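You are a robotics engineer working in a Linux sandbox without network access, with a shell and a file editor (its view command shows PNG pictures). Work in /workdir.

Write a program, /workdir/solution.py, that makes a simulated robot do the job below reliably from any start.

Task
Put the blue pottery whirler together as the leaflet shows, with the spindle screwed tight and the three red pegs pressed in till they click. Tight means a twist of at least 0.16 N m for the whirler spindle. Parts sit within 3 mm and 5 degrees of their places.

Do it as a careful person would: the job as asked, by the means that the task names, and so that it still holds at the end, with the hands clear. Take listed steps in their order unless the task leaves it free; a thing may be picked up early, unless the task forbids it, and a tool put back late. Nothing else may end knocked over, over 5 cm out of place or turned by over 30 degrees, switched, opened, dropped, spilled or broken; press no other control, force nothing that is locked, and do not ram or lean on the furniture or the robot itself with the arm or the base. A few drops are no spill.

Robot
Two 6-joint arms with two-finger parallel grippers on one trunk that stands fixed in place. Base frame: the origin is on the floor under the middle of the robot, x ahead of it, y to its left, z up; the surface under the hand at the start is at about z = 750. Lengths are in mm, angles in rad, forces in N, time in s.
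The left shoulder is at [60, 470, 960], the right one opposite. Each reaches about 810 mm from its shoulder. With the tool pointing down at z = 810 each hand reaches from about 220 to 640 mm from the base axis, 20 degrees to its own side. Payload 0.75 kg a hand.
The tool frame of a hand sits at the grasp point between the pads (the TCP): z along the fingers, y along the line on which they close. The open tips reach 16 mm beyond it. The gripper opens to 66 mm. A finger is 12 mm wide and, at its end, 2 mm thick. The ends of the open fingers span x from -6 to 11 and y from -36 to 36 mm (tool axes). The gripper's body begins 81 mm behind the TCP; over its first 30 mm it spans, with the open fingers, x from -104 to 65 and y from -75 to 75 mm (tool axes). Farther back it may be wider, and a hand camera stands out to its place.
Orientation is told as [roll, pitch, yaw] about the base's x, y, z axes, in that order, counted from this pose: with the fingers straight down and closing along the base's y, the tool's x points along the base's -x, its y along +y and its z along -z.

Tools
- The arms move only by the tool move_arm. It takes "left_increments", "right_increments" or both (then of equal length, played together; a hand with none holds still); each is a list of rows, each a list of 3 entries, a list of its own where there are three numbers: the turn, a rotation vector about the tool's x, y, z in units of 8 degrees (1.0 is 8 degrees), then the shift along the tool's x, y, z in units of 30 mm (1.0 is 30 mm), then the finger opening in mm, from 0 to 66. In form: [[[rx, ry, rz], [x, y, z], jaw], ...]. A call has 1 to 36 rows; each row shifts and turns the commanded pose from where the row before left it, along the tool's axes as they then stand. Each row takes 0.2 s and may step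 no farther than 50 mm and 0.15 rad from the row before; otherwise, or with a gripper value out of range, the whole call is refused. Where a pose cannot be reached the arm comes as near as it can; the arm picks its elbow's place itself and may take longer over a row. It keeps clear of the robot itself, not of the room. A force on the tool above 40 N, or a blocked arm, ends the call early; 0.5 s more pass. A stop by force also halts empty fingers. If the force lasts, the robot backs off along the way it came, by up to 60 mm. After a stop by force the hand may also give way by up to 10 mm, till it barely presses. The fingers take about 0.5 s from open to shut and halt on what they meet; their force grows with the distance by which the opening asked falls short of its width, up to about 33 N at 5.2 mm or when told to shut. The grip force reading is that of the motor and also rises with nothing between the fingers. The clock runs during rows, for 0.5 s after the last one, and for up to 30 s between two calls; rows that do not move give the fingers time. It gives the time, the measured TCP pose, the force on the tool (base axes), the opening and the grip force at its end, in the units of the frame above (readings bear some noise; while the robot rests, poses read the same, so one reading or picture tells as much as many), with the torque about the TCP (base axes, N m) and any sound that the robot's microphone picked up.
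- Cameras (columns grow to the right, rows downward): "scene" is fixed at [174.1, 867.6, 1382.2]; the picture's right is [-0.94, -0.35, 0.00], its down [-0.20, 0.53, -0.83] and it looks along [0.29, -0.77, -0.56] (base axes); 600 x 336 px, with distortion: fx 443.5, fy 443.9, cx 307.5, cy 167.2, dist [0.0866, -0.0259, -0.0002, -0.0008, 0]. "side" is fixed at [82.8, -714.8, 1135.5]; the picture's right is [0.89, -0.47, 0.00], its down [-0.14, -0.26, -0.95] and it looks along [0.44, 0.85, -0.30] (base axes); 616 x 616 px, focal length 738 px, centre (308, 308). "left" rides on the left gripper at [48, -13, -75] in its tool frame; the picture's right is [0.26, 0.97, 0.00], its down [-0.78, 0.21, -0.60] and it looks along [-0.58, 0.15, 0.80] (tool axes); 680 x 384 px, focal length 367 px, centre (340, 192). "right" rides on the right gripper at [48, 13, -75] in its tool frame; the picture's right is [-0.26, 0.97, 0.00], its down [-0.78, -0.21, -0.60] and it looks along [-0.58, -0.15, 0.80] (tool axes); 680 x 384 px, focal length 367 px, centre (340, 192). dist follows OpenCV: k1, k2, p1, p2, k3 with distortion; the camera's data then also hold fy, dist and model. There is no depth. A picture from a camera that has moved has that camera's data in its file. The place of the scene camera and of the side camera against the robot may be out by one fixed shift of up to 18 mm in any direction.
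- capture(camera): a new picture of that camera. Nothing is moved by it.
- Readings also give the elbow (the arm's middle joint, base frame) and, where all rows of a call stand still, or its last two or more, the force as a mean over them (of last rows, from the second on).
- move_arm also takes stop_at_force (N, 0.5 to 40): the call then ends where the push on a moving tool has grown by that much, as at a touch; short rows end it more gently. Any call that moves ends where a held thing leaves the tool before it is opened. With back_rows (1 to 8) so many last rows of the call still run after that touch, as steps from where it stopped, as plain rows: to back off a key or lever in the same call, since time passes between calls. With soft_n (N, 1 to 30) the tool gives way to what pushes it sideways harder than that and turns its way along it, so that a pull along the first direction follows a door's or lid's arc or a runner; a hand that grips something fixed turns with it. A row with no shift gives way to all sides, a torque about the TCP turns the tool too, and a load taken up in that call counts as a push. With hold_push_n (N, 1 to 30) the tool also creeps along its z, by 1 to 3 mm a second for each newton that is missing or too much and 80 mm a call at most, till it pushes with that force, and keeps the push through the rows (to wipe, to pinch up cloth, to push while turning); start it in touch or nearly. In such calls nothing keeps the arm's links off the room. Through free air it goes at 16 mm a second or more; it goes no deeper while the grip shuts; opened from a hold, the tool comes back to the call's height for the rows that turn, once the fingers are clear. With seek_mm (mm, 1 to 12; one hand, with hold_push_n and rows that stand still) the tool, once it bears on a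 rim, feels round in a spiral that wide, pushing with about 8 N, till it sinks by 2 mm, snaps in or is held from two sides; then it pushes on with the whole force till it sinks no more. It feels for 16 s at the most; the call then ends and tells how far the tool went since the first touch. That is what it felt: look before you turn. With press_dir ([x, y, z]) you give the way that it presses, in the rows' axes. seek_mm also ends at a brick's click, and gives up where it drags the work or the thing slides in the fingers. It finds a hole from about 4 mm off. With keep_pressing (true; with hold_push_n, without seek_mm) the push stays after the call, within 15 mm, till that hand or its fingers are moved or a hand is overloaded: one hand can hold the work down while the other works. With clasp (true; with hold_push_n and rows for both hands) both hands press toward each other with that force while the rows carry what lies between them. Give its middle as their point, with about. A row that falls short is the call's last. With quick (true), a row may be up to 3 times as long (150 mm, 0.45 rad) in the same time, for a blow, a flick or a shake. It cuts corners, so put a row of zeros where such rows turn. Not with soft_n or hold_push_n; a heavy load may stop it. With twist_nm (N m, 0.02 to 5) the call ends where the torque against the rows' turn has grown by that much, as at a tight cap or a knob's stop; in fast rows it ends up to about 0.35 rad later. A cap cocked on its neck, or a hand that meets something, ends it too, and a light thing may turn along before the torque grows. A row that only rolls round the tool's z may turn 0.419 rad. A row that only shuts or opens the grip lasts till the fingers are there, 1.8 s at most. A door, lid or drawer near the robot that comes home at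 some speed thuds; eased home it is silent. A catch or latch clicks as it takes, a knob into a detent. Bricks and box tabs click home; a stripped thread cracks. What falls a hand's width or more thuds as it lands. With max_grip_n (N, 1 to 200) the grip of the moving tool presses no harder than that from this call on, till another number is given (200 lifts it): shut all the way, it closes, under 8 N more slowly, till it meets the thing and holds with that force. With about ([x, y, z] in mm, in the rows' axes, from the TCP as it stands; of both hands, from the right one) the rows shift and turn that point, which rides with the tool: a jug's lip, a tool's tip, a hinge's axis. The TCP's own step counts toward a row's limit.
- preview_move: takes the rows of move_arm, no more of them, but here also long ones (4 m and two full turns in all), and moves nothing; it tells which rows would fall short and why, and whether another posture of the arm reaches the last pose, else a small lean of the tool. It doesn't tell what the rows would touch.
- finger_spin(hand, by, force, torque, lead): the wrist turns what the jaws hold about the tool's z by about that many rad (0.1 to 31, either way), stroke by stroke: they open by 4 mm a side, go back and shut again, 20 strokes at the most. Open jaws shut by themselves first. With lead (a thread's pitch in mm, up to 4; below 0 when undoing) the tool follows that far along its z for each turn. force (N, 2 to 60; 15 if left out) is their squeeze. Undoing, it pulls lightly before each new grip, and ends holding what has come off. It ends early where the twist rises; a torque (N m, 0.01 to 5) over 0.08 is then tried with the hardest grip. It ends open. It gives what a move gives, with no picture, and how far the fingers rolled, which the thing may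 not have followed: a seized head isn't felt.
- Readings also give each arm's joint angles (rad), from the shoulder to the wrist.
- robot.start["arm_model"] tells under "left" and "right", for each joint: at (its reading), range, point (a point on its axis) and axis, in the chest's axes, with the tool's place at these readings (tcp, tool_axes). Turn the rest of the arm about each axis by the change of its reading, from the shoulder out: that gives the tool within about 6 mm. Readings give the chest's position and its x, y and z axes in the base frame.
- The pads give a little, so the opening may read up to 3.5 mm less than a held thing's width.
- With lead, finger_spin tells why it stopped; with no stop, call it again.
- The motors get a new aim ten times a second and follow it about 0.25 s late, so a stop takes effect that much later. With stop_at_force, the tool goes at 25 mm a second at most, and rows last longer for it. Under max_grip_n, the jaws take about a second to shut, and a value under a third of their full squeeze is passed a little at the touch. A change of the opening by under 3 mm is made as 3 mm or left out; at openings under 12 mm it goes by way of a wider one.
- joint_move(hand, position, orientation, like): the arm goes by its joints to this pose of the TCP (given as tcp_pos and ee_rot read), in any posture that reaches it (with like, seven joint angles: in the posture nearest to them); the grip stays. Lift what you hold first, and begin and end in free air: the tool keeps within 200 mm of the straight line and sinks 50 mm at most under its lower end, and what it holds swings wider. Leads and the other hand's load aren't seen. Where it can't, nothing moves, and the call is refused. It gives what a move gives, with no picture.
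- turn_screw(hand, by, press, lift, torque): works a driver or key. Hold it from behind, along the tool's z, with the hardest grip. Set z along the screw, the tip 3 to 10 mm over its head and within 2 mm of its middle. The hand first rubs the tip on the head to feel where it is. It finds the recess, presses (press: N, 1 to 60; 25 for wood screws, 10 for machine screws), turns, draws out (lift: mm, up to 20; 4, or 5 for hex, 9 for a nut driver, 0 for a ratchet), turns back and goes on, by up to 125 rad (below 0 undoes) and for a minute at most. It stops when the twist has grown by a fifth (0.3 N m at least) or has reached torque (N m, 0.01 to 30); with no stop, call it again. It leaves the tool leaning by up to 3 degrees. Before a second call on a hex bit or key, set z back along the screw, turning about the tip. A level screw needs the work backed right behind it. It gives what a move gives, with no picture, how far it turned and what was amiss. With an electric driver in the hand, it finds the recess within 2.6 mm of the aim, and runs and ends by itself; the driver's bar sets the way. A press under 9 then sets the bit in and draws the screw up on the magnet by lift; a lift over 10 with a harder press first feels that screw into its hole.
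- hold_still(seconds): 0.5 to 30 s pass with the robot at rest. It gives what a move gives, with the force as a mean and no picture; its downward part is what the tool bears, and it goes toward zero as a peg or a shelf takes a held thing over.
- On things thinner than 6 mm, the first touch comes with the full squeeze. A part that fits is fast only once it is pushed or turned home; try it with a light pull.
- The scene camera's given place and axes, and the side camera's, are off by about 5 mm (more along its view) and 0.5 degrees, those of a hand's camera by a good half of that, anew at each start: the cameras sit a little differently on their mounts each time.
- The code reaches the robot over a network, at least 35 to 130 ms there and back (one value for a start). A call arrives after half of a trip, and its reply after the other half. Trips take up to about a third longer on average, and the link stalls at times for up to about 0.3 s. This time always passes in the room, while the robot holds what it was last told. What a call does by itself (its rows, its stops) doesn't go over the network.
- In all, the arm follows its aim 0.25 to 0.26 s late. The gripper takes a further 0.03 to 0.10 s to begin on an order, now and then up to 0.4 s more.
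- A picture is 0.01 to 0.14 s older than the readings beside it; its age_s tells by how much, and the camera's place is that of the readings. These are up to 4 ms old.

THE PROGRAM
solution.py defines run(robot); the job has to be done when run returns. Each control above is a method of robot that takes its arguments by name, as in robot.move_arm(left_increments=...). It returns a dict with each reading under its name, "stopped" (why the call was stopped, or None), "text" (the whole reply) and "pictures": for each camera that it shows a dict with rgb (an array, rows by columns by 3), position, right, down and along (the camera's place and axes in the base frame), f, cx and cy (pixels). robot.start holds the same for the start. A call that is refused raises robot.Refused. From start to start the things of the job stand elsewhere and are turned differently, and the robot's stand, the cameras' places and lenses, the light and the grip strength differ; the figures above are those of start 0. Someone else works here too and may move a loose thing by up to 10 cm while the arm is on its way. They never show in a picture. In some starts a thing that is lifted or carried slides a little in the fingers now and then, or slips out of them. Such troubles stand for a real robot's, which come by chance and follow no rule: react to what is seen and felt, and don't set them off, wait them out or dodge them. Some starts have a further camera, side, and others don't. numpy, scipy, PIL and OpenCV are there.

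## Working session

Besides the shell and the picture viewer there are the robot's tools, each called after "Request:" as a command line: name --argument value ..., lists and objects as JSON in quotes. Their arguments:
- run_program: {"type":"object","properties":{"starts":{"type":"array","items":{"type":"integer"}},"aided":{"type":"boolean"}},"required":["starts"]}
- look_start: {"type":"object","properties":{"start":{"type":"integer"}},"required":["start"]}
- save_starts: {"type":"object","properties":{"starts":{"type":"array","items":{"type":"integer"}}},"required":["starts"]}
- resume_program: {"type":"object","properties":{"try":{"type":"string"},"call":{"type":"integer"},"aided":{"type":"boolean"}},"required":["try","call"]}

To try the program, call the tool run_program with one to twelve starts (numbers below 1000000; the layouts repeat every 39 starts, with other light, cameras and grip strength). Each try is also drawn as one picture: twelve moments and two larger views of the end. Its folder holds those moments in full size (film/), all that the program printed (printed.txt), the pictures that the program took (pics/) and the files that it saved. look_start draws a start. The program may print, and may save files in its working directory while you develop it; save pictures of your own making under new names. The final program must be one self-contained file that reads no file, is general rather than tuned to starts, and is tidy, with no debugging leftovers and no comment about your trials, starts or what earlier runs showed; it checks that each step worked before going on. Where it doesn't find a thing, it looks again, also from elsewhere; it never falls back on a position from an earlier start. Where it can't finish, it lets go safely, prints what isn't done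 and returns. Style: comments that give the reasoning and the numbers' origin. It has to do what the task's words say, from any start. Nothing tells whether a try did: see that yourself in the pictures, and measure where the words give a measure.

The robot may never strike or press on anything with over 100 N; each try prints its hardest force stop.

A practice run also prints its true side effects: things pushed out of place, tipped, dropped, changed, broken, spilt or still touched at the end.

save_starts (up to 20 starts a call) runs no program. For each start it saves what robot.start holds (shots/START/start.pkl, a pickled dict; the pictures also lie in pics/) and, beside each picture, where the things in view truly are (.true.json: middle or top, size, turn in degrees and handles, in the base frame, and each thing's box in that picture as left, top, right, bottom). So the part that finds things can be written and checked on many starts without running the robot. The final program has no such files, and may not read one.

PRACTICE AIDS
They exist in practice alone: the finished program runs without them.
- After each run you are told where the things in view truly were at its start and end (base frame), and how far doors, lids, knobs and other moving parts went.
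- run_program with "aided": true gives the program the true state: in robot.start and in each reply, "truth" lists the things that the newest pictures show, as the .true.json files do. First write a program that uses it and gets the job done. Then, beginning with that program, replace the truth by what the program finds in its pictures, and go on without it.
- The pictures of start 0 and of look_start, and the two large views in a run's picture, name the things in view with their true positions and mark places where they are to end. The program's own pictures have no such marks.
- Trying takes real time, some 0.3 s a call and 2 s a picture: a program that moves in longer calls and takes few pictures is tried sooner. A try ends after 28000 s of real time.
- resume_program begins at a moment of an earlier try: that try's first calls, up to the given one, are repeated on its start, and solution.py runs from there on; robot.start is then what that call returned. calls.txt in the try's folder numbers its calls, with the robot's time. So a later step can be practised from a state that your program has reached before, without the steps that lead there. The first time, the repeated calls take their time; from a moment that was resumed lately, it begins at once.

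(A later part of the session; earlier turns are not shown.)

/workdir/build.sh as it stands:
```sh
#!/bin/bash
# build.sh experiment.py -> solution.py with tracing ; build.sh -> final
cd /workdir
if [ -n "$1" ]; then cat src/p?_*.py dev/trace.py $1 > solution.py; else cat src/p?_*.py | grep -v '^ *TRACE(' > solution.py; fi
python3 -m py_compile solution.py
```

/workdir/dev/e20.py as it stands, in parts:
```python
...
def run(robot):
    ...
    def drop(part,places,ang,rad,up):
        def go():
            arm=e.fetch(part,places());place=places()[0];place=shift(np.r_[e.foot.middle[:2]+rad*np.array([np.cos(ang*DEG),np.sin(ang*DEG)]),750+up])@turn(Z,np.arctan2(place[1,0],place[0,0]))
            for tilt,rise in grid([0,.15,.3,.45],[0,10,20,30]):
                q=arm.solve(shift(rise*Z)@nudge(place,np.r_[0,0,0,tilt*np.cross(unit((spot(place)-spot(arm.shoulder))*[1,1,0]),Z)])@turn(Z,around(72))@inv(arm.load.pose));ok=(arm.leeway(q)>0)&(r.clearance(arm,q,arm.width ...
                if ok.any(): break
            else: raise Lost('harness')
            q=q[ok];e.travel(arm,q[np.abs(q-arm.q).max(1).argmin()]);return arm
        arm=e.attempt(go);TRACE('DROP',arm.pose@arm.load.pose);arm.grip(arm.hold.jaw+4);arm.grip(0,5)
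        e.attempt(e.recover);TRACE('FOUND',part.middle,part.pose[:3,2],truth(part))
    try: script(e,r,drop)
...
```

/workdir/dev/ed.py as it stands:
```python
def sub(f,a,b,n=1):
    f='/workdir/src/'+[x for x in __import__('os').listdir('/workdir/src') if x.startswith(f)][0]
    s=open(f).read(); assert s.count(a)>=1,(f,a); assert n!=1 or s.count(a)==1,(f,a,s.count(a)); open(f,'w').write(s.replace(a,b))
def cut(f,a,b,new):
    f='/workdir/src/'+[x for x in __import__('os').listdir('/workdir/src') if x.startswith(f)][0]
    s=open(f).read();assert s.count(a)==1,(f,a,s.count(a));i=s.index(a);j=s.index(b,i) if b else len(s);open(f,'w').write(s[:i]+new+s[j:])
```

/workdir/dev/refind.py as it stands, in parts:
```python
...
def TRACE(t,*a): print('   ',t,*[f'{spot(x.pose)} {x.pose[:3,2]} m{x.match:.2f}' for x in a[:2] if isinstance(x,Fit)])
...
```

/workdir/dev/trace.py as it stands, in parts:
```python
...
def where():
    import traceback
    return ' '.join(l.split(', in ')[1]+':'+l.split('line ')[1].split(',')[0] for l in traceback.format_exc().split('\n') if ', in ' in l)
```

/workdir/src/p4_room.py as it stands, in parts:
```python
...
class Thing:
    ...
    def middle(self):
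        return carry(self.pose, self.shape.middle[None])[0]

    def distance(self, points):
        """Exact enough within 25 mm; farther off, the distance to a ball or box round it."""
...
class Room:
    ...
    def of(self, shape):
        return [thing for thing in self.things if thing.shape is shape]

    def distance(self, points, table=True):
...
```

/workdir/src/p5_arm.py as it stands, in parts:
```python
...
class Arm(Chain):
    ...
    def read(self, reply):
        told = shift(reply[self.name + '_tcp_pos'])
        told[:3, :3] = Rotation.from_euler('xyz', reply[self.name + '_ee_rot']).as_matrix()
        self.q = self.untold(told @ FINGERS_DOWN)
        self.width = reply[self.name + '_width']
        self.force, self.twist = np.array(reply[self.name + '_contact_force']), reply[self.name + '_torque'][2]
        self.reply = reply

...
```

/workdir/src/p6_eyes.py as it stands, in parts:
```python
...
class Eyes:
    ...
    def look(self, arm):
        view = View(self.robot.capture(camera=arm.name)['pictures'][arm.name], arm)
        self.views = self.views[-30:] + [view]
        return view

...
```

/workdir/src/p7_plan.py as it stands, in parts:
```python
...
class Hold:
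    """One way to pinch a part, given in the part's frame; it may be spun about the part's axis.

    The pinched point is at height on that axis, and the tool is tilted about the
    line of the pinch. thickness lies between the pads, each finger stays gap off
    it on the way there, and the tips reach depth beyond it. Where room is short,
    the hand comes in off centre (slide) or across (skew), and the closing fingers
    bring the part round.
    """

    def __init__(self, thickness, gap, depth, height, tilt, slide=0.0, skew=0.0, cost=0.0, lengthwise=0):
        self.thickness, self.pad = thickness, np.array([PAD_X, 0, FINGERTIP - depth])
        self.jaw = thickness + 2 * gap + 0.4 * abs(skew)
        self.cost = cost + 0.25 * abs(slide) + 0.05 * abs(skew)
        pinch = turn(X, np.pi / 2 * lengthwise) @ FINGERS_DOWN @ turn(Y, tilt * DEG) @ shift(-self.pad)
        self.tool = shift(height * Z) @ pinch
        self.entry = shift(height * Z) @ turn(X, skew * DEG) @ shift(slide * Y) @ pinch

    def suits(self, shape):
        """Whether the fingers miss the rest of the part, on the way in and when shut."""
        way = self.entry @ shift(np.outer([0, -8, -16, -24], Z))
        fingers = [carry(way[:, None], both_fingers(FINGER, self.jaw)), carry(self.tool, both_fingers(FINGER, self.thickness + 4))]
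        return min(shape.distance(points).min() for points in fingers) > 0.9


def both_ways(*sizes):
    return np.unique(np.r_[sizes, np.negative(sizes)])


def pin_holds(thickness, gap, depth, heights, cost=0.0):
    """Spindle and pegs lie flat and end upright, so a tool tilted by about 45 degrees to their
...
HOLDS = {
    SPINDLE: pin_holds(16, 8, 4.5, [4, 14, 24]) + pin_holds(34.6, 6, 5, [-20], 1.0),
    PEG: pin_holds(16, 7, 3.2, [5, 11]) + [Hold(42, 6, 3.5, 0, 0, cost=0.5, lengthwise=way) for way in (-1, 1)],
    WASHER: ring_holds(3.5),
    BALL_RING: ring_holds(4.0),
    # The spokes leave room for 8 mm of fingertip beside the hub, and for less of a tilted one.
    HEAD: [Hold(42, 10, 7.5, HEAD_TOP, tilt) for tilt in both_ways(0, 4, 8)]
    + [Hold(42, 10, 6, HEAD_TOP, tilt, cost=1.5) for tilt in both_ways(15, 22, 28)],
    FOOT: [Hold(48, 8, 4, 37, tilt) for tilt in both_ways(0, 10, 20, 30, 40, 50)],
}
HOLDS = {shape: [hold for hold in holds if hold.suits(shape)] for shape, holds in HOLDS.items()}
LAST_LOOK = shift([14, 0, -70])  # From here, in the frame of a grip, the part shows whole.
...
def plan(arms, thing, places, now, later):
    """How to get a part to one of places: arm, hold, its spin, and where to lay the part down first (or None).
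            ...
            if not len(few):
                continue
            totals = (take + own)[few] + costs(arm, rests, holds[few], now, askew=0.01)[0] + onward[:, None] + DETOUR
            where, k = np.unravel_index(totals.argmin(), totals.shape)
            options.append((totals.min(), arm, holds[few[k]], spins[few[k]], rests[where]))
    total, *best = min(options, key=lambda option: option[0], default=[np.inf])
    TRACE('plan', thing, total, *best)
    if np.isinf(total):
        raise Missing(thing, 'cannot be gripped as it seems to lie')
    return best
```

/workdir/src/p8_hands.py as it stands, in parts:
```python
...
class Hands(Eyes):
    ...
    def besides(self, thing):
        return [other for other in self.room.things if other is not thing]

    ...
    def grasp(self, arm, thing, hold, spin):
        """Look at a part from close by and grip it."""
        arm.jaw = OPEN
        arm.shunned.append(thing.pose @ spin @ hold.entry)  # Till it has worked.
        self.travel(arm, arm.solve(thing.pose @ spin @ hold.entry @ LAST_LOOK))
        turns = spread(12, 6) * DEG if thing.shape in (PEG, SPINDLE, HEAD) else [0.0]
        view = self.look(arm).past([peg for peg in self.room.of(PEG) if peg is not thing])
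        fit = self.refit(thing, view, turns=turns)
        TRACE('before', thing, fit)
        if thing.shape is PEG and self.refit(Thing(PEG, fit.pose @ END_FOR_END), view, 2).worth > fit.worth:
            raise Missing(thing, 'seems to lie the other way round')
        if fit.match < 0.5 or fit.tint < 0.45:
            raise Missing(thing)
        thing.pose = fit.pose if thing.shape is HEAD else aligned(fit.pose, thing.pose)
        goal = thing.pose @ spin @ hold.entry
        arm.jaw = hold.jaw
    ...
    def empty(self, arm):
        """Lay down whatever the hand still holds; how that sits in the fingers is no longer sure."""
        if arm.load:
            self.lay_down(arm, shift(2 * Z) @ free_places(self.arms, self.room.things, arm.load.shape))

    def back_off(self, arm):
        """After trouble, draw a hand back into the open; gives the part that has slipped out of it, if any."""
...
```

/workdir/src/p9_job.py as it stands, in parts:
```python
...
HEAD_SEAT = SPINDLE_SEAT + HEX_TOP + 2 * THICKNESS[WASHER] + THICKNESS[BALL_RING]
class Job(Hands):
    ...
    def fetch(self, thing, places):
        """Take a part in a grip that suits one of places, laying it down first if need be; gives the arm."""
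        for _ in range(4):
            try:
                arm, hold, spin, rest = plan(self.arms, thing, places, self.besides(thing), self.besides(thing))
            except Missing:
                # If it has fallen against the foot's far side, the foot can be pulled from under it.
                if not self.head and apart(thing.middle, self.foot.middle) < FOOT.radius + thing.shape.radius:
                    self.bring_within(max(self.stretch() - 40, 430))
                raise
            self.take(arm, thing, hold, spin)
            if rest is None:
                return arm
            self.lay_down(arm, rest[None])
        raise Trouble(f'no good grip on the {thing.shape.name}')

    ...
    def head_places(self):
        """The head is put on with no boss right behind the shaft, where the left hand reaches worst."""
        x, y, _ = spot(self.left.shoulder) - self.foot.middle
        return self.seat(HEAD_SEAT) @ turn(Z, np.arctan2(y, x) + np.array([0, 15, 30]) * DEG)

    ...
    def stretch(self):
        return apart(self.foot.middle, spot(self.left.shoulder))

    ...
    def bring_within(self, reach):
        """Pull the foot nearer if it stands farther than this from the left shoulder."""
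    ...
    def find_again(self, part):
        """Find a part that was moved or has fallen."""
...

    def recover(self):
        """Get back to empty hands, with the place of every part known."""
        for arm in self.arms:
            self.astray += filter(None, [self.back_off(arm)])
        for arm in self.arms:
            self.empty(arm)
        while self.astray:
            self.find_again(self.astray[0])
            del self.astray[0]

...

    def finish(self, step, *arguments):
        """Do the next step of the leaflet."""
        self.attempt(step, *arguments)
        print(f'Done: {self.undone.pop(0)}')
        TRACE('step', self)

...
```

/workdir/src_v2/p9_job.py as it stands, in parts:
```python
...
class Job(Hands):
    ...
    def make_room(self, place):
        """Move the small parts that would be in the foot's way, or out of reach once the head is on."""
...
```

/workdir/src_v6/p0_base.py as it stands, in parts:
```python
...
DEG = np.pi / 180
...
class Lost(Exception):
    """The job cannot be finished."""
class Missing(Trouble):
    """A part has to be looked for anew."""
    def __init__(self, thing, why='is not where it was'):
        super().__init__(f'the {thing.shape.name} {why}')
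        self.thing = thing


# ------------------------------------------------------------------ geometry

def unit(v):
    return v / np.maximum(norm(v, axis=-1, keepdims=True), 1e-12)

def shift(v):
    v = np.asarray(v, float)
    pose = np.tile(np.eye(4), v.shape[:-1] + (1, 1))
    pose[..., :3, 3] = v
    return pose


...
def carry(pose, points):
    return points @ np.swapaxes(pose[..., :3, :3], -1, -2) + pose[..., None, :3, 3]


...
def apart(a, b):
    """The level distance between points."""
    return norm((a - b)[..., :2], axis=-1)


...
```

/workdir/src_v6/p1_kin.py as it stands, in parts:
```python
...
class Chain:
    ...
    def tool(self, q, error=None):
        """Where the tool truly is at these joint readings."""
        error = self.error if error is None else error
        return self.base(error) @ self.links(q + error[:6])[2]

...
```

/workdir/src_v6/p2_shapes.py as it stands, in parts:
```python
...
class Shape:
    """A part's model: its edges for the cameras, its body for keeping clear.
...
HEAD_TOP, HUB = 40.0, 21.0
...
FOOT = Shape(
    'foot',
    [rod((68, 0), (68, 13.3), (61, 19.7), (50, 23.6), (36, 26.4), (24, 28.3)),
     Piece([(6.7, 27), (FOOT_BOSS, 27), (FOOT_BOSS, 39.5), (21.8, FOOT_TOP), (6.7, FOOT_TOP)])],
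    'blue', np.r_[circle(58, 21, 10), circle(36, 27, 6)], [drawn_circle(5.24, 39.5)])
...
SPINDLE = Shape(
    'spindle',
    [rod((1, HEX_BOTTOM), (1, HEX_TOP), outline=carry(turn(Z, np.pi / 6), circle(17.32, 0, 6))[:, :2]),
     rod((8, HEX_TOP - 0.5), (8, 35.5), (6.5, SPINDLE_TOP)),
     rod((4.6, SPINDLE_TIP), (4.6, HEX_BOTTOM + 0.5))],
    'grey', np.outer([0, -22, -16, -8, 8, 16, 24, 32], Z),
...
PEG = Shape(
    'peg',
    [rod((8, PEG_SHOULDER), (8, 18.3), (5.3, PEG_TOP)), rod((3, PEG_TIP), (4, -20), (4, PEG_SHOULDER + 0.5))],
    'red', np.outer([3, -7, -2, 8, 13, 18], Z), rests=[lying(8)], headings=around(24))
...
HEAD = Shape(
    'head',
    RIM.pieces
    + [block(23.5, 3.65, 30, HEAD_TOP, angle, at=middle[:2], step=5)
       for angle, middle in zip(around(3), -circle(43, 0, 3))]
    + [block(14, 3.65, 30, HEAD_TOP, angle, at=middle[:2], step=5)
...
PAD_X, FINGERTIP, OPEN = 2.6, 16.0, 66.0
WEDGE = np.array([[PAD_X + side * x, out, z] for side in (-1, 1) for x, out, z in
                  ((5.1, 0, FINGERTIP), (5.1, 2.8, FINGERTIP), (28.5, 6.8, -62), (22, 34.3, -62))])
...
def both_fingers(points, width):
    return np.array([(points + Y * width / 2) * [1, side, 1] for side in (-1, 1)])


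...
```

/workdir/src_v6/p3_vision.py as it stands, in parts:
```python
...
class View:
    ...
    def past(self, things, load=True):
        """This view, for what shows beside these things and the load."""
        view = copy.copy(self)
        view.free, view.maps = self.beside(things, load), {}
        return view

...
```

```bash
cd /workdir && python3 - <<'E'
exec(open('dev/ed.py').read())
sub('p9',"""            try:
                arm, hold, spin, rest = plan(self.arms, thing, places, self.besides(thing), self.besides(thing))
            except Missing:
                # If it has fallen against the foot's far side, the foot can be pulled from under it.
                if not self.head and apart(thing.middle, self.foot.middle) < FOOT.radius + thing.shape.radius:
                    self.bring_within(max(self.stretch() - 40, 430))
                raise
""","""            arm, hold, spin, rest = plan(self.arms, thing, places, self.besides(thing), self.besides(thing))
""")
sub('p0',"""        self.thing = thing

""","""        self.thing = thing


class Hemmed(Missing):
    \"\"\"No grip can get at a part.\"\"\"

""")
sub('p7',"raise Missing(thing, 'cannot be gripped as it seems to lie')","raise Hemmed(thing, 'cannot be gripped as it seems to lie')")
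cut('p9',"    def recover(self):","    def finish(self",'''    def make_room(self, part):
        """Take the loose head away from a part that no grip can get at, or else pull the foot away from it."""
        for head in self.room.of(HEAD) if not self.head else []:
            if part is not head and apart(part.middle, head.middle) < 200:  # So far it can bar a leaning hand.
                self.empty(self.fetch(head, self.head_places()))
            elif apart(part.middle, self.foot.middle) < 200:
                self.bring_within(max(self.stretch() - 40, 430))

    def recover(self, trouble):
        """Get back to empty hands, with the place of every part known."""
        if isinstance(trouble, Missing) and trouble.thing not in self.astray:
            self.astray.append(trouble.thing)
        for arm in self.arms:
            self.astray += filter(None, [self.back_off(arm)])
        for arm in self.arms:
            self.empty(arm)
        if isinstance(trouble, Hemmed):
            self.make_room(trouble.thing)
        while self.astray:
            self.find_again(self.astray[0])
            del self.astray[0]

    def attempt(self, step, *arguments):
        """Do a step; after trouble, put things right and do it again."""
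        last = None
        for _ in range(12):
            try:
                if last:
                    self.recover(last)
                return step(*arguments)
            except (Trouble, self.robot.Refused, ValueError) as trouble:  # A fit to nothing is a ValueError.
                print(f'Trouble: {trouble}')
                TRACE('trouble', trouble, where())
                last = trouble
        raise Lost('the trouble does not end')

''')
sub('p8',"""        view = self.look(arm).past([peg for peg in self.room.of(PEG) if peg is not thing])
""","""        # Other pegs would lend a peg their colour, and the foot is partly hidden by what is on it.
        view = self.look(arm).past([other for other in self.besides(thing) if other.shape is PEG or thing.shape is FOOT])
""")
E
sed -i 's/e.attempt(e.recover)/e.attempt(e.recover,None)/' dev/e20.py dev/e19.py
cat > /tmp/t.py <<'E'
STATE="/workdir/runs/043_start130/state_264.pkl"
def script(e,r,drop):
    head,=r.of(HEAD)
    for ang,rad in ((310,70),(20,70),(330,90)):
        drop(head,e.head_places,ang,rad,92)
    e.attempt(e.ready_pegs);e.finish(e.slip_on,head,HEAD_SEAT)
    for peg in sorted(r.of(PEG),key=lambda peg: peg.middle[1]): e.finish(e.press_in,peg)
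E
cat dev/e20.py /tmp/t.py > dev/e21.py; ./build.sh dev/e21.py
```

```text
(no output)
```

Request:
resume_program --try "043_start130" --call 264 --aided true

```text
start 130: the program ran to its end; ended at 1029 s after 105 calls; force stops 0; side effects: none; picture: runs/047_start130/film.png
truly, at the start (base frame, mm): bearing washer middle [396.0, -76.0, 779.0], turned 90.0 degrees; ball ring middle [471.0, -77.0, 780.0], turned 90.0 degrees; bearing washer middle [546.0, -77.0, 779.0], turned 90.0 degrees; spoked whirler head middle [438.0, 304.0, 770.0], turned -93.0 degrees; whirler spindle middle [304.0, 157.0, 763.0], turned 34.0 degrees; centring peg middle [640.0, -145.0, 758.0], turned 166.0 degrees; centring peg middle [281.0, 46.0, 758.0], turned -127.0 degrees; centring peg middle [594.0, 64.0, 758.0], turned -178.0 degrees; whirler parts board middle [487.0, -47.0, 765.0], turned -90.0 degrees; cast whirler foot middle [460.0, 115.0, 771.0], turned -90.0 degrees
truly, at the end (base frame, mm): bearing washer middle [458.0, 116.0, 826.0], turned 104.0 degrees; ball ring middle [459.0, 115.0, 819.0], turned 11.0 degrees; bearing washer middle [459.0, 115.0, 811.0], turned 68.0 degrees; spoked whirler head middle [490.0, 86.0, 804.0], turned -99.0 degrees; whirler spindle middle [459.0, 115.0, 821.0], turned -74.0 degrees; centring peg middle [640.0, -145.0, 758.0], turned 166.0 degrees; centring peg middle [281.0, 46.0, 758.0], turned -127.0 degrees; centring peg middle [594.0, 64.0, 758.0], turned -178.0 degrees
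Trouble: the head cannot be gripped as it seems to lie
Trouble: no way to pull the foot within reach
Trouble: the head cannot be gripped as it seems to lie
Trouble: no way to pull the foot within reach
Trouble: the head cannot be gripped as it seems to lie
Trouble: no way to pull the foot within reach
Trouble: the head cannot be gripped as it seems to lie
Trouble: no way to pull the foot within reach
Trouble: the head cannot be gripped as it seems to lie
Trouble: no way to pull the foot within reach
Trouble: the head cannot be gripped as it seems to lie
Trouble: no way to pull the foot within reach
CRASH Lost('the trouble does not end') run:2479 script:2486 drop:2477 attempt:2354
```

View /workdir/runs/047_start130/film.png

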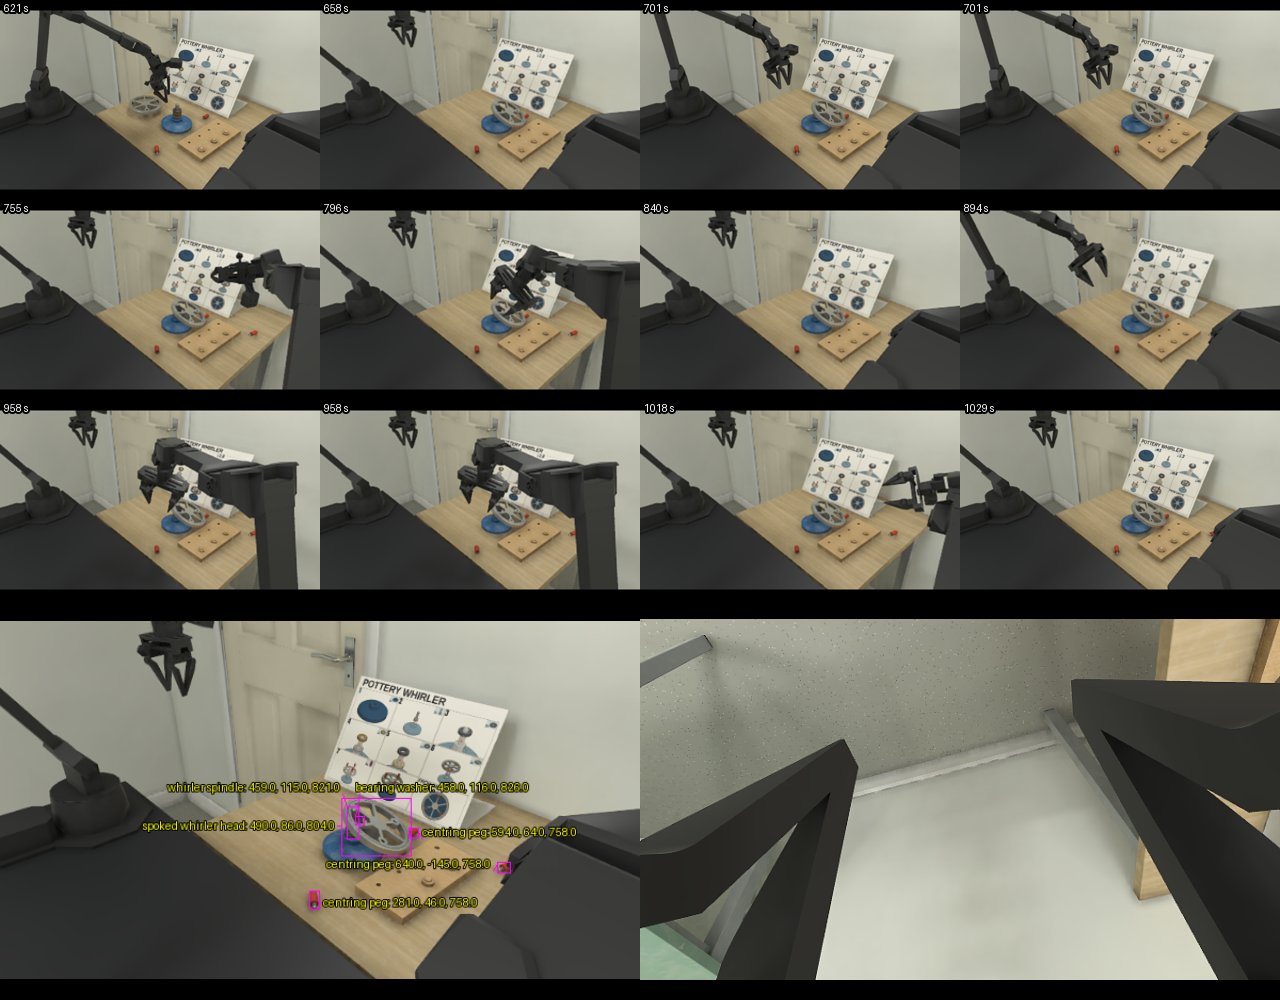

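```bash
cd /workdir && grep -v " search\| fallen\| near \| at \| lower " runs/047_start130/trace.txt | cut -c1-220 | head -24
```

```text
#264 t0 c2 restore left [-0.53 -1.1   3.17  0.84 -3.01 -1.13] 0.00 None
#264 t0 c2 restore right [-1.01 -1.04  1.07  1.07 -1.03 -0.98] 0.00 None
#264 t0 c3 plan <head [443.22 301.35 750.  ] z[0. 0. 1.]> 0.01 left H(w42 jaw62 h40 tilt-4 c0.0) P[0. 0. 0.]z[0. 0. 1.] None
#266 t628 c3 before <head [443.22 301.35 750.  ] z[0. 0. 1.]> [head [442.26 301.61 749.43] z[-0. -0.  1.] m0.75 v0.70 t0.98]
#270 t633 c3 gripped 41.30 [-0.01  0.32  1.07] [-5.6  3.3  0.9]
#271 t635 c3 lifted 41.30 [ 0.  -1.1 -9. ] [ 0.5  19.74 11.31  1.96  0.14 -4.85]
#272 t639 c4 DROP P[506.58  69.8  830.87]z[-0.09  0.07  0.99]
#289 t670 c51 FOUND [494.93  84.93 803.96] [ 0.27 -0.35  0.9 ] [([490.0, 86.0, 804.0], 26)]
#289 t670 c52 plan <head [489.54  92.02 786.05] z[ 0.27 -0.35  0.9 ]> inf left H(w42 jaw62 h40 tilt8 c0.0) P[0. 0. 0.]z[0. 0. 1.] None
#289 t670 c52 trouble the head cannot be gripped as it seems to lie attempt:2349 go:2471 fetch:1901 plan:1593
#291 t704 c54 drag [488.73 313.85 750.49] inf H(w48 jaw64 h37 tilt50 c0.0)
#291 t704 c54 trouble no way to pull the foot within reach attempt:2348 recover:2337 make_room:2326 bring_within:2106 drag_foot:2083
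#302 t724 c95 plan <head [489.93  90.6  784.99] z[ 0.26 -0.36  0.9 ]> inf left H(w42 jaw62 h40 tilt8 c0.0) P[0. 0. 0.]z[0. 0. 1.] None
#302 t724 c95 trouble the head cannot be gripped as it seems to lie attempt:2349 go:2471 fetch:1901 plan:1593
#304 t756 c97 drag [488.73 313.85 750.49] inf H(w48 jaw64 h37 tilt50 c0.0)
#304 t756 c97 trouble no way to pull the foot within reach attempt:2348 recover:2337 make_room:2326 bring_within:2106 drag_foot:2083
#318 t796 c145 plan <head [490.43  90.91 784.92] z[ 0.26 -0.36  0.9 ]> inf left H(w42 jaw62 h40 tilt8 c0.0) P[0. 0. 0.]z[0. 0. 1.] None
#318 t796 c145 trouble the head cannot be gripped as it seems to lie attempt:2349 go:2471 fetch:1901 plan:1593
#320 t828 c147 drag [488.73 313.85 750.49] inf H(w48 jaw64 h37 tilt50 c0.0)
#320 t828 c147 trouble no way to pull the foot within reach attempt:2348 recover:2337 make_room:2326 bring_within:2106 drag_foot:2083
#333 t862 c201 plan <head [489.87  90.68 784.78] z[ 0.27 -0.35  0.9 ]> inf left H(w42 jaw62 h40 tilt8 c0.0) P[0. 0. 0.]z[0. 0. 1.] None
#333 t862 c201 trouble the head cannot be gripped as it seems to lie attempt:2349 go:2471 fetch:1901 plan:1593
#335 t895 c203 drag [488.73 273.85 750.49] inf H(w48 jaw64 h37 tilt50 c0.0)
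#335 t895 c203 trouble no way to pull the foot within reach attempt:2348 recover:2337 make_room:2326 bring_within:2106 drag_foot:2083
```

```bash
cd /workdir && cat > /tmp/h1.py <<'E'
exec(open('/workdir/dev/plan1.py').read())
tips, roots = WEDGE[[0, 1, 4, 5]], WEDGE[[2, 3, 6, 7]]
rings = tips + (roots - tips) * (np.arange(0,30,.25) / 78)[:, None, None]
D=np.concatenate([rings[:,:2]*(1-s)+rings[:,2:]*s for s in np.linspace(0,1,21)],1).reshape(-1,3)
SP=Shape('s',HEAD.pieces[2:])
for t in (8,15,22,29,36,43,50):
  for depth in (3,4,5,6,7):
    r=[]
    for aside in np.arange(0,5.1,1):
        best=None
        for sg in (1,-1):
            h=Hold(42,10,depth,HEAD_TOP,t);tool=h.tool@shift(sg*aside*X);P=carry(tool,both_fingers(D,42))[0]
            line=P[(abs(P[:,0])<.6)&(abs(P[:,1])<21.1)]
            c=(SP.distance(carry(tool,both_fingers(D,42))).min(),40-line[:,2].min(),sg)
            best=max(best,c) if best else c
        r.append('%5.1f/%4.1f%+d'%best)
    print(t,depth,*r)
E
OMP_NUM_THREADS=1 python3 /tmp/h1.py
```

```text
8 3   1.2/ 3.1+1   1.0/ 3.0+1   0.2/ 3.0+1  -0.6/ 3.1+1  -1.3/ 3.1+1  -1.6/ 3.0+1
8 4   1.0/ 4.1+1   0.8/ 4.1+1   0.0/ 4.1+1  -0.8/ 4.1+1  -1.5/ 4.1+1  -2.3/ 4.0+1
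8 5   0.8/ 5.1+1   0.6/ 5.1+1  -0.2/ 5.1+1  -1.0/ 5.1+1  -1.7/ 5.1+1  -2.5/ 5.0+1
8 6   0.7/ 6.1+1   0.4/ 6.1+1  -0.4/ 6.1+1  -1.1/ 6.1+1  -1.9/ 6.1+1  -2.7/ 6.1-1
8 7   0.5/ 7.1+1   0.2/ 7.1+1  -0.5/ 7.2+1  -1.3/ 7.1+1  -2.1/ 7.1+1  -2.9/ 7.1-1
15 3   0.9/ 3.2+1   1.1/ 3.2+1   0.2/ 3.2+1  -0.6/ 3.2+1  -0.7/ 3.2+1  -0.7/ 2.7+1
15 4   0.7/ 4.3+1   0.9/ 4.3+1   0.0/ 4.3+1  -0.8/ 4.3+1  -1.5/ 4.1+1  -1.5/ 3.2+1Traceback (most recent call last):
  File "/tmp/h1.py", line 14, in <module>
    c=(SP.distance(carry(tool,both_fingers(D,42))).min(),40-line[:,2].min(),sg)
                                                            ~~~~~~~~~~~~~^^
    return umr_minimum(a, axis, None, out, keepdims, initial, where)
ValueError: zero-size array to reduction operation minimum which has no identity
```

```bash
cd /workdir && sed -i 's/line\[:,2\].min()/line[:,2].min(initial=40)/; s/for t in (8,15,22,29,36,43,50)/for t in (22,29,36,43,50)/' /tmp/h1.py; OMP_NUM_THREADS=1 python3 /tmp/h1.py
```

```text
22 3   0.5/ 3.4+1   1.0/ 3.4+1   0.2/ 3.4+1   0.1/ 3.4+1   0.1/ 3.2+1   0.0/ 2.2+1
22 4   0.3/ 4.5+1   0.7/ 4.5+1  -0.1/ 4.5+1  -0.7/ 4.5+1  -0.7/ 4.1+1  -0.7/ 0.0+1
22 5   0.2/ 5.6+1   0.3/ 5.6+1  -0.5/ 5.6+1  -1.3/ 5.4+1  -1.4/ 4.6+1  -1.4/ 0.0+1
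22 6   0.0/ 6.7+1   0.0/ 6.5+1  -0.8/ 6.5+1  -1.6/ 6.3+1  -2.2/ 5.2+1  -2.2/ 0.0+1
22 7  -0.2/ 7.6+1  -0.3/ 7.6+1  -1.1/ 7.7+1  -1.9/ 7.1+1  -2.7/ 0.0+1  -2.9/ 0.0+1
29 3   0.0/ 3.6+1   0.7/ 3.6+1   0.6/ 3.6+1   0.6/ 3.6+1   0.6/ 3.2+1   0.6/ 0.0+1
29 4  -0.1/ 4.7+1   0.5/ 4.7+1  -0.1/ 4.8+1  -0.1/ 4.5+1  -0.1/ 3.5+1  -0.1/ 0.0+1
29 5  -0.3/ 5.9+1   0.1/ 5.9+1  -0.6/ 5.9+1  -0.7/ 5.4+1  -0.7/ 0.0+1  -0.7/ 0.0+1
29 6  -0.4/ 7.0+1  -0.3/ 7.0+1  -1.0/ 6.8+1  -1.4/ 5.7+1  -1.4/ 0.0+1  -1.4/ 0.0+1
29 7  -0.6/ 8.1+1  -0.7/ 8.1+1  -1.5/ 7.4+1  -2.2/ 0.0+1  -2.2/ 0.0+1  -2.2/ 0.0+1
36 3  -0.4/ 3.9+1   0.2/ 3.9+1   0.8/ 3.9+1   1.1/ 3.7+1   1.1/ 2.8+1   1.1/ 0.0+1
36 4  -0.6/ 5.3+1   0.0/ 5.3+1   0.6/ 5.1+1   0.6/ 4.3+1   0.6/ 0.0+1   0.6/ 0.0+1
36 5  -0.8/ 6.4+1  -0.1/ 6.5+1  -0.2/ 5.9+1  -0.2/ 4.6+1  -0.2/ 0.0+1  -0.2/ 0.0+1
36 6  -0.9/ 7.9+1  -0.5/ 7.3+1  -0.8/ 6.2+1  -0.8/ 0.0+1  -0.8/ 0.0+1  -0.8/ 0.0+1
36 7  -1.1/ 8.7+1  -1.0/ 7.9+1  -1.5/ 0.0+1  -1.5/ 0.0+1  -1.5/ 0.0+1  -1.5/ 0.0+1
43 3  -1.1/ 4.6+1  -0.4/ 4.6+1   0.3/ 4.3+1   1.0/ 3.6+1   1.6/ 2.5+1   1.6/ 0.0+1
43 4  -1.2/ 5.7+1  -0.6/ 5.7+1   0.1/ 5.0+1   0.8/ 4.0+1   1.0/ 0.0+1   1.0/ 0.0+1
43 5  -1.4/ 7.1+1  -0.7/ 6.5+1  -0.1/ 5.4+1   0.4/ 0.0+1   0.4/ 0.0+1   0.4/ 0.0+1
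43 6  -1.5/ 7.9+1  -0.9/ 6.8+1  -0.2/ 0.0+1  -0.3/ 0.0+1  -0.3/ 0.0+1  -0.3/ 0.0+1
43 7  -1.7/ 8.3+1  -1.1/ 0.0+1  -1.0/ 0.0+1  -1.0/ 0.0+1  -1.0/ 0.0+1  -1.0/ 0.0+1
50 3  -1.7/ 5.1+1  -1.0/ 5.1+1  -0.4/ 4.3+1   0.4/ 3.3+1   1.0/ 0.0+1   1.7/ 0.0+1
50 4  -1.9/ 6.5+1  -1.2/ 5.7+1  -0.5/ 4.7+1   0.2/ 0.0+1   0.8/ 0.0+1   1.4/ 0.0+1
50 5  -2.1/ 7.1+1  -1.4/ 6.0+1  -0.7/ 0.0+1  -0.1/ 0.0+1   0.7/ 0.0+1   0.7/ 0.0+1
50 6  -2.3/ 7.5+1  -1.6/ 0.0+1  -0.9/ 0.0+1  -0.2/ 0.0+1   0.1/ 0.0+1   0.1/ 0.0+1
50 7  -2.5/ 0.0+1  -1.8/ 0.0+1  -1.1/ 0.0+1  -0.6/ 0.0+1  -0.6/ 0.0+1  -0.6/ 0.0+1
```

```bash
cd /workdir && python3 - <<'E'
exec(open('dev/ed.py').read())
sub('p7',"""    # The spokes leave room for 8 mm of fingertip beside the hub, and for less of a tilted one.
    HEAD: [Hold(42, 10, 7.5, HEAD_TOP, tilt) for tilt in both_ways(0, 4, 8)]
    + [Hold(42, 10, 6, HEAD_TOP, tilt, cost=1.5) for tilt in both_ways(15, 22, 28)],
""","""    # The spokes leave room for 8 mm of fingertip beside the hub. Of a well tilted one, only the corner fits in.
    HEAD: [Hold(42, 10, 7.5, HEAD_TOP, tilt) for tilt in both_ways(0, 4, 8)]
    + [Hold(42, 10, 6, HEAD_TOP, tilt, cost=1.5) for tilt in both_ways(15, 22, 28)]
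    + [Hold(42, 10, 4.3, HEAD_TOP, tilt, cost=3, aside=-tilt / 20) for tilt in both_ways(36, 43, 50)],
""")
sub('p7',"""slide=0.0, skew=0.0, cost=0.0, lengthwise=0):
        self.thickness, self.pad = thickness, np.array([PAD_X, 0, FINGERTIP - depth])""","""slide=0.0, skew=0.0, cost=0.0, lengthwise=0, aside=0.0):
        self.thickness, self.pad = thickness, np.array([PAD_X + aside, 0, FINGERTIP - depth])""")
sub('p7',"""    it on the way there, and the tips reach depth beyond it. Where room is short,
    the hand comes in off centre (slide) or across (skew), and the closing fingers
    bring the part round.""","""    it on the way there, and the tips reach depth beyond that point, which lies aside
    from the pads' middle. Where room is short, the hand comes in off centre (slide)
    or across (skew), and the closing fingers bring the part round.""")
E
cat > /tmp/h3.py <<'E'
exec(open('/workdir/dev/plan1.py').read())
print([round(np.arctan2(h.tool[0,2],-h.tool[2,2])/DEG) for h in HOLDS[HEAD]])
tips, roots = WEDGE[[0, 1, 4, 5]], WEDGE[[2, 3, 6, 7]]
rings = tips + (roots - tips) * (np.arange(0,30,.25) / 78)[:, None, None]
D=np.concatenate([rings[:,:2]*(1-s)+rings[:,2:]*s for s in np.linspace(0,1,21)],1).reshape(-1,3)
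SP=Shape('s',HEAD.pieces[2:])
print([round(float(SP.distance(carry(h.tool,both_fingers(D,42))).min()),1) for h in HOLDS[HEAD]])
E
export OMP_NUM_THREADS=1; python3 /tmp/h3.py; (timeout 550 python3 dev/mc.py head 1 13 0 1 2 3 4 5 6 7 8 > /tmp/m1.txt 2>&1 &) ; timeout 550 python3 dev/mc.py head 1 9 10 11 12 14 15 16 17 18 19 > /tmp/m2.txt 2>&1; sleep 25; grep -h "XXX\| of " /tmp/m1.txt /tmp/m2.txt; ./build.sh dev/e21.py
```

```text
[8, 4, 0, -4, -8, 28, 22, 15, -15, -22, -28, 43, -43]
[0.4, 0.6, 0.7, 0.6, 0.4, -0.4, 0.0, 0.4, 0.4, 0.0, -0.4, 0.2, 0.2]
3 [18,72,z38,34° l2] [109,136,z20,0° l0] [137,116,z20,1° l0] [205,98,z22,11° l0] [265,146,z33,20° l1] [306,75,z38,32° XXX]
4 [48,119,z20,0° l0] [67,88,z29,26° l0] [162,91,z27,24° l0] [227,57,z65,7° l0] [283,133,z20,0° l2] [328,87,z31,27° XXX]
12 [7,134,z20,0° l2] [61,58,z68,4° l0] [167,76,z37,32° l1] [221,55,z63,10° l0] [295,129,z20,0° l2] [329,69,z43,36° XXX]
14 [42,64,z44,38° XXX] [100,111,z20,1° l0] [145,101,z22,9° l0] [186,66,z43,38° l1] [272,67,z41,36° r3>] [357,133,z26,20° l3]
19 [55,123,z20,0° l0] [68,126,z20,0° l0] [152,52,z64,43° l1] [236,64,z58,38° l1] [251,117,z33,18° l3] [321,63,z50,43° XXX]
3 of 60
```

```bash
cd /workdir && cat > /tmp/h3.py <<'E'
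import glob
s=''.join(open(f).read() for f in sorted(glob.glob('/workdir/src/p[0-7]_*.py')))
s=s.replace("HOLDS = {shape: [hold for hold in holds if hold.suits(shape)] for shape, holds in HOLDS.items()}","print([(sh.name,len(hs),sum(h.suits(sh) for h in hs)) for sh,hs in HOLDS.items()])")
exec(s)
E
python3 /tmp/h3.py
```

```text
[('spindle', 312, np.int64(258)), ('peg', 158, np.int64(158)), ('washer', 26, np.int64(26)), ('ball ring', 26, np.int64(26)), ('head', 17, np.int64(13)), ('foot', 11, np.int64(11))]
```

```bash
cd /workdir && python3 - <<'E'
exec(open('dev/ed.py').read())
sub('p7',"""HOLDS = {shape: [hold for hold in holds if hold.suits(shape)] for shape, holds in HOLDS.items()}
""","")
sub('p7',"""    SPINDLE: pin_holds(16, 8, 4.5, [4, 14, 24]) + pin_holds(34.6, 6, 5, [-20], 1.0),
""","""    # The spindle is held by its shaft or across the corners of its hexagon.
    SPINDLE: [hold for hold in pin_holds(16, 8, 4.5, [4, 14, 24]) + pin_holds(34.6, 6, 5, [-20], 1.0) if hold.suits(SPINDLE)],
""")
E
export OMP_NUM_THREADS=1; (timeout 550 python3 dev/mc.py head 1 3 4 12 > /tmp/m1.txt 2>&1 &) ; timeout 550 python3 dev/mc.py head 1 14 19 13 > /tmp/m2.txt 2>&1; sleep 5; cat /tmp/m1.txt /tmp/m2.txt; ./build.sh dev/e21.py
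```

```text
3 [18,72,z38,34° l2] [109,136,z20,0° l0] [137,116,z20,1° l0] [205,98,z22,11° l0] [265,146,z33,20° l1] [306,75,z38,32° l5]
4 [48,119,z20,0° l0] [67,88,z29,26° l0] [162,91,z27,24° l0] [227,57,z65,7° l0] [283,133,z20,0° l2] [328,87,z31,27° l5]
12 [7,134,z20,0° l2] [61,58,z68,4° l0] [167,76,z37,32° l1] [221,55,z63,10° l0] [295,129,z20,0° l2] [329,69,z43,36° l4]
0 of 18
14 [42,64,z44,38° l5] [100,111,z20,1° l0] [145,101,z22,9° l0] [186,66,z43,38° l1] [272,67,z41,36° r3>] [357,133,z26,20° l3]
19 [55,123,z20,0° l0] [68,126,z20,0° l0] [152,52,z64,43° l1] [236,64,z58,38° l1] [251,117,z33,18° l3] [321,63,z50,43° l6]
13 [4,65,z46,40° l4] [95,96,z23,11° l0] [148,67,z45,39° l2] [221,99,z22,13° l0] [256,65,z59,35° l3] [342,132,z34,20° l2]
0 of 18
```

Request:
resume_program --try "043_start130" --call 264 --aided true

```text
start 130: the program ran to its end; ended at 1321 s after 320 calls; force stops 0; side effects: none; picture: runs/048_start130/film.png
truly, at the start (base frame, mm): bearing washer middle [396.0, -76.0, 779.0], turned 90.0 degrees; ball ring middle [471.0, -77.0, 780.0], turned 90.0 degrees; bearing washer middle [546.0, -77.0, 779.0], turned 90.0 degrees; spoked whirler head middle [438.0, 304.0, 770.0], turned -93.0 degrees; whirler spindle middle [304.0, 157.0, 763.0], turned 34.0 degrees; centring peg middle [640.0, -145.0, 758.0], turned 166.0 degrees; centring peg middle [281.0, 46.0, 758.0], turned -127.0 degrees; centring peg middle [594.0, 64.0, 758.0], turned -178.0 degrees; whirler parts board middle [487.0, -47.0, 765.0], turned -90.0 degrees; cast whirler foot middle [460.0, 115.0, 771.0], turned -90.0 degrees
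truly, at the end (base frame, mm): bearing washer middle [331.0, 107.0, 826.0], turned 106.0 degrees; ball ring middle [331.0, 107.0, 819.0], turned 16.0 degrees; bearing washer middle [331.0, 107.0, 811.0], turned 71.0 degrees; spoked whirler head middle [331.0, 108.0, 850.0], turned 158.0 degrees; whirler spindle middle [331.0, 107.0, 821.0], turned -75.0 degrees; centring peg middle [387.0, 115.0, 880.0], turned -145.0 degrees; centring peg middle [311.0, 56.0, 880.0], turned 13.0 degrees; centring peg middle [297.0, 152.0, 880.0], turned -113.0 degrees
Trouble: the head cannot be gripped as it seems to lie
Trouble: the peg is not where it was
Trouble: stopped in row 10 (left hand): the held thing left the tool; the commanded pose is now the measured one
Done: head
Done: first peg
Done: second peg
Done: third peg
```

```bash
cd /workdir && grep -v " search\| fallen\| near \| lower \| dip \| press \| hover " runs/048_start130/trace.txt | cut -c1-200 | head -64
```

```text
#264 t0 c2 restore left [-0.53 -1.1   3.17  0.84 -3.01 -1.13] 0.00 None
#264 t0 c2 restore right [-1.01 -1.04  1.07  1.07 -1.03 -0.98] 0.00 None
#264 t0 c3 plan <head [443.22 301.35 750.  ] z[0. 0. 1.]> 0.01 left H(w42 jaw62 h40 tilt-4 c0.0) P[0. 0. 0.]z[0. 0. 1.] None
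#266 t628 c3 before <head [443.22 301.35 750.  ] z[0. 0. 1.]> [head [442.25 301.54 749.39] z[-0. -0.  1.] m0.72 v0.70 t0.98]
#271 t634 c3 at [-0.29 -0.35 -0.75] [-1.2  0.5 -2.4]
#272 t635 c3 gripped 41.10 [-0.39 -0.5  -0.85] [-2.2  0.1 -0.3]
#273 t636 c3 lifted 41.10 [ 0.4  1.2 -9.5] [ 0.5  21.35 10.89 -3.16  3.18  1.92]
#274 t641 c4 DROP P[508.63  60.68 836.38]z[-0.1   0.09  0.99]
#292 t676 c54 FOUND [512.41  82.76 799.68] [ 0.61 -0.32  0.72] [([508.0, 85.0, 801.0], 44)]
#292 t676 c55 plan <head [500.17  89.23 785.25] z[ 0.61 -0.32  0.72]> inf left H(w42 jaw62 h40 tilt8 c0.0) P[0. 0. 0.]z[0. 0. 1.] None
#292 t676 c55 trouble the head cannot be gripped as it seems to lie attempt:2350 go:2472 fetch:1902 plan:1594
#294 t710 c75 plan <peg [285.87  46.46 758.  ] z[0.62 0.79 0.  ]> 4.28 left H(w16 jaw30 h5 tilt90 c0.0) P[0. 0. 0.]z[0. 0. 1.] P[344.36 306.47 758.  ]z[0.87 0.5  0.  ]
#297 t739 c75 before <peg [285.87  46.46 758.  ] z[0.62 0.79 0.  ]> [peg [286.88  43.18 758.04] z[0.6  0.8  0.01] m0.92 v1.00 t0.92]
#302 t744 c75 at [-0.42  1.06 -0.13] [ 1.3 -2.9  0.2]
#303 t745 c75 gripped 14.40 [ 0.22 -1.13 -0.16] [-1.4  2.7  0.7]
#304 t747 c75 lifted 14.40 [-0.1  0.6 -5.3] [ 0.85 18.11  8.16 -1.53  3.16  1.64]
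#309 t755 c75 released [-0.57  0.04 -0.79]
#311 t758 c83 plan <peg [345.46 307.06 758.  ] z[0.87 0.5  0.  ]> 1.76 left H(w16 jaw30 h5 tilt-46 c0.0) P[0. 0. 0.]z[0. 0. 1.] None
#311 t758 c85 drag [336.73 105.85 750.49] 5.01 H(w48 jaw64 h37 tilt30 c0.0)
#313 t770 c85 before <foot [464.73 113.85 750.49] z[0. 0. 1.]> [foot [464.01 114.14 750.32] z[-0. -0.  1.] m0.95 v0.41 t0.86]
#317 t774 c85 at [-0.29  0.58 -0.65] [-0.6  0.2  0.6]
#318 t776 c85 gripped 47.80 [-0.87  0.37 -0.91] [ 3.6 -3.7  1.1]
#319 t778 c85 pull [-109.79  -11.      0.27] [12.4 -2.7  0.6] 47.80
#320 t780 c85 pull [-89.37  -9.24   0.27] [13.3 -4.2 -0.5] 47.80
#321 t781 c85 pull [-71.71  -8.91   0.34] [13.4 -5.5 -0.5] 47.80
#322 t782 c85 pull [-50.45  -7.04   0.39] [11.5 -5.3 -0.8] 47.80
#323 t784 c85 pull [-30.14  -6.07   0.25] [12.5 -5.2 -1.2] 47.80
#324 t786 c85 pull [-10.07  -3.03   0.23] [11.6 -3.4 -1.1] 47.80
#325 t787 c85 pull [0.38 0.11 0.49] [10.2 -1.4  0.2] 47.80
#327 t791 c85 released [ 0.23 -0.46  0.3 ]
#331 t796 c85 whirler <foot [336.04 104.84 750.  ] z[0. 0. 1.]> [foot [336.75 105.33 750.  ] z[0. 0. 1.] m0.92 v0.40 t0.98]
#337 t810 c89 plan <head [526.23  88.46 750.  ] z[0. 0. 1.]> 0.34 left H(w42 jaw62 h40 tilt8 c0.0) P[0. 0. 0.]z[0. 0. 1.] None
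#339 t815 c89 before <head [526.23  88.46 750.  ] z[0. 0. 1.]> [head [525.39  89.16 749.58] z[-0.01 -0.    1.  ] m0.80 v0.63 t0.98]
#348 t825 c89 at [ 0.56 -1.07  1.76] [-9.8  9.7  0.9]
#349 t826 c89 gripped 41.40 [ 0.13 -0.29  1.64] [ 3.2 -2.5  1.7]
#350 t828 c89 lifted 41.40 [ 0.8 -1.  -8.7] [ 0.13 27.4  -5.32  2.7  11.25 -2.55]
#351 t830 c89 DROP P[400.78 132.8  840.27]z[ 0. -0.  1.]
#363 t850 c111 FOUND [422.94 139.26 772.24] [0.17 0.04 0.98] [([418.0, 141.0, 773.0], 10)]
#363 t850 c111 plan <head [419.54 138.48 752.55] z[0.17 0.04 0.98]> 0.03 left H(w42 jaw62 h40 tilt4 c0.0) P[0. 0. 0.]z[0. 0. 1.] None
#366 t880 c112 before <head [419.54 138.48 752.55] z[0.17 0.04 0.98]> [head [419.21 138.12 752.94] z[0.16 0.04 0.99] m0.78 v0.72 t0.98]
#372 t886 c112 at [-0.61  0.21  0.5 ] [ 3.4 -4.6  0.7]
#373 t888 c112 gripped 41.40 [-0.59 -0.06  0.6 ] [ 0.2  0.5 -0.4]
#374 t890 c112 lifted 41.40 [ 1.4  0.5 -9.1] [-1.31 23.13 10.31 -0.79  0.73 -0.68]
#375 t893 c112 DROP P[414.02  60.17 838.15]z[ 0.01 -0.01  1.  ]
#387 t910 c133 FOUND [420.67  58.48 772.99] [0.23 0.04 0.97] [([416.0, 60.0, 774.0], 13)]
#387 t910 c141 plan <peg [ 641.26 -150.94  758.  ] z[ 0.96 -0.27  0.  ]> 6.06 right H(w42 jaw54 h0 tilt29 c0.5) P[0. 0. 0.]z[0. 0. 1.] P[302.36 -63.14 758.  ]z[ 0.5  -0.87  0.  ]
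#389 t943 c141 before <peg [ 641.26 -150.94  758.  ] z[ 0.96 -0.27  0.  ]> [peg [ 641.57 -150.23  756.52] z[ 0.97 -0.26  0.  ] m0.82 v1.00 t0.94]
#393 t947 c141 at [-0.31  0.27 -0.73] [-6.5 -2.   2.4]
#394 t949 c141 gripped 41.00 [ 0.73 -0.26 -0.24] [-17.5  -6.5   3.2]
#395 t950 c141 lifted 41.00 [-0.7  0.2 -5.6] [ 4.87 21.43  1.32 -4.42  6.13  0.38]
#402 t970 c141 released [ 0.1  -0.61 -0.7 ]
#404 t973 c146 plan <peg [302.86 -61.47 758.  ] z[ 0.5  -0.87  0.  ]> 1.83 right H(w16 jaw30 h5 tilt-42 c0.0) P[0. 0. 0.]z[0. 0. 1.] None
#404 t973 c153 plan <peg [598.61  59.57 758.  ] z[1.   0.02 0.  ]> 6.64 left H(w16 jaw37 h5 tilt120 c0.9) P[0. 0. 0.]z[0. 0. 1.] P[442.36 286.86 758.  ]z[0.5  0.87 0.  ]
#407 t996 c153 before <peg [598.61  59.57 758.  ] z[1.   0.02 0.  ]> [peg [604.99  51.9  758.07] z[0.99 0.12 0.  ] m0.13 v1.00 t0.00]
#407 t996 c153 trouble the peg is not where it was attempt:2350 ready_pegs:2071 relay:2055 take:1662 grasp:1637
#414 t1008 c163 plan <peg [345.46 307.06 758.  ] z[0.87 0.5  0.  ]> 1.76 left H(w16 jaw30 h5 tilt-46 c0.0) P[0. 0. 0.]z[0. 0. 1.] None
#414 t1008 c170 plan <peg [302.86 -61.47 758.  ] z[ 0.5  -0.87  0.  ]> 1.83 right H(w16 jaw30 h5 tilt-42 c0.0) P[0. 0. 0.]z[0. 0. 1.] None
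#414 t1008 c178 plan <peg [618.35  32.68 758.  ] z[0.97 0.25 0.  ]> 10.13 left H(w16 jaw44 h5 tilt120 c1.8) P[0. 0. 0.]z[0. 0. 1.] P[442.36 286.86 758.  ]z[0.5  0.87 0.  ]
#417 t1040 c178 before <peg [618.35  32.68 758.  ] z[0.97 0.25 0.  ]> [peg [618.13  32.85 756.89] z[0.97 0.26 0.  ] m0.91 v1.00 t0.90]
#424 t1047 c178 at [-0.56 -0.5  -1.72] [ 0.7 -1.   4.8]
#425 t1049 c178 gripped 14.60 [-0.55  0.25 -1.91] [-0.8  1.3  3.7]
#426 t1050 c178 lifted 14.60 [-0.4 -0.6 -4.5] [ 1.11 25.85 -4.59  2.78 11.27 -5.01]
#432 t1061 c178 released [ 0.34 -0.68 -0.57]
#434 t1064 c183 plan <peg [442.7  286.02 758.  ] z[0.5  0.87 0.  ]> 1.79 left H(w16 jaw30 h5 tilt-46 c0.0) P[0. 0. 0.]z[0. 0. 1.] None
```

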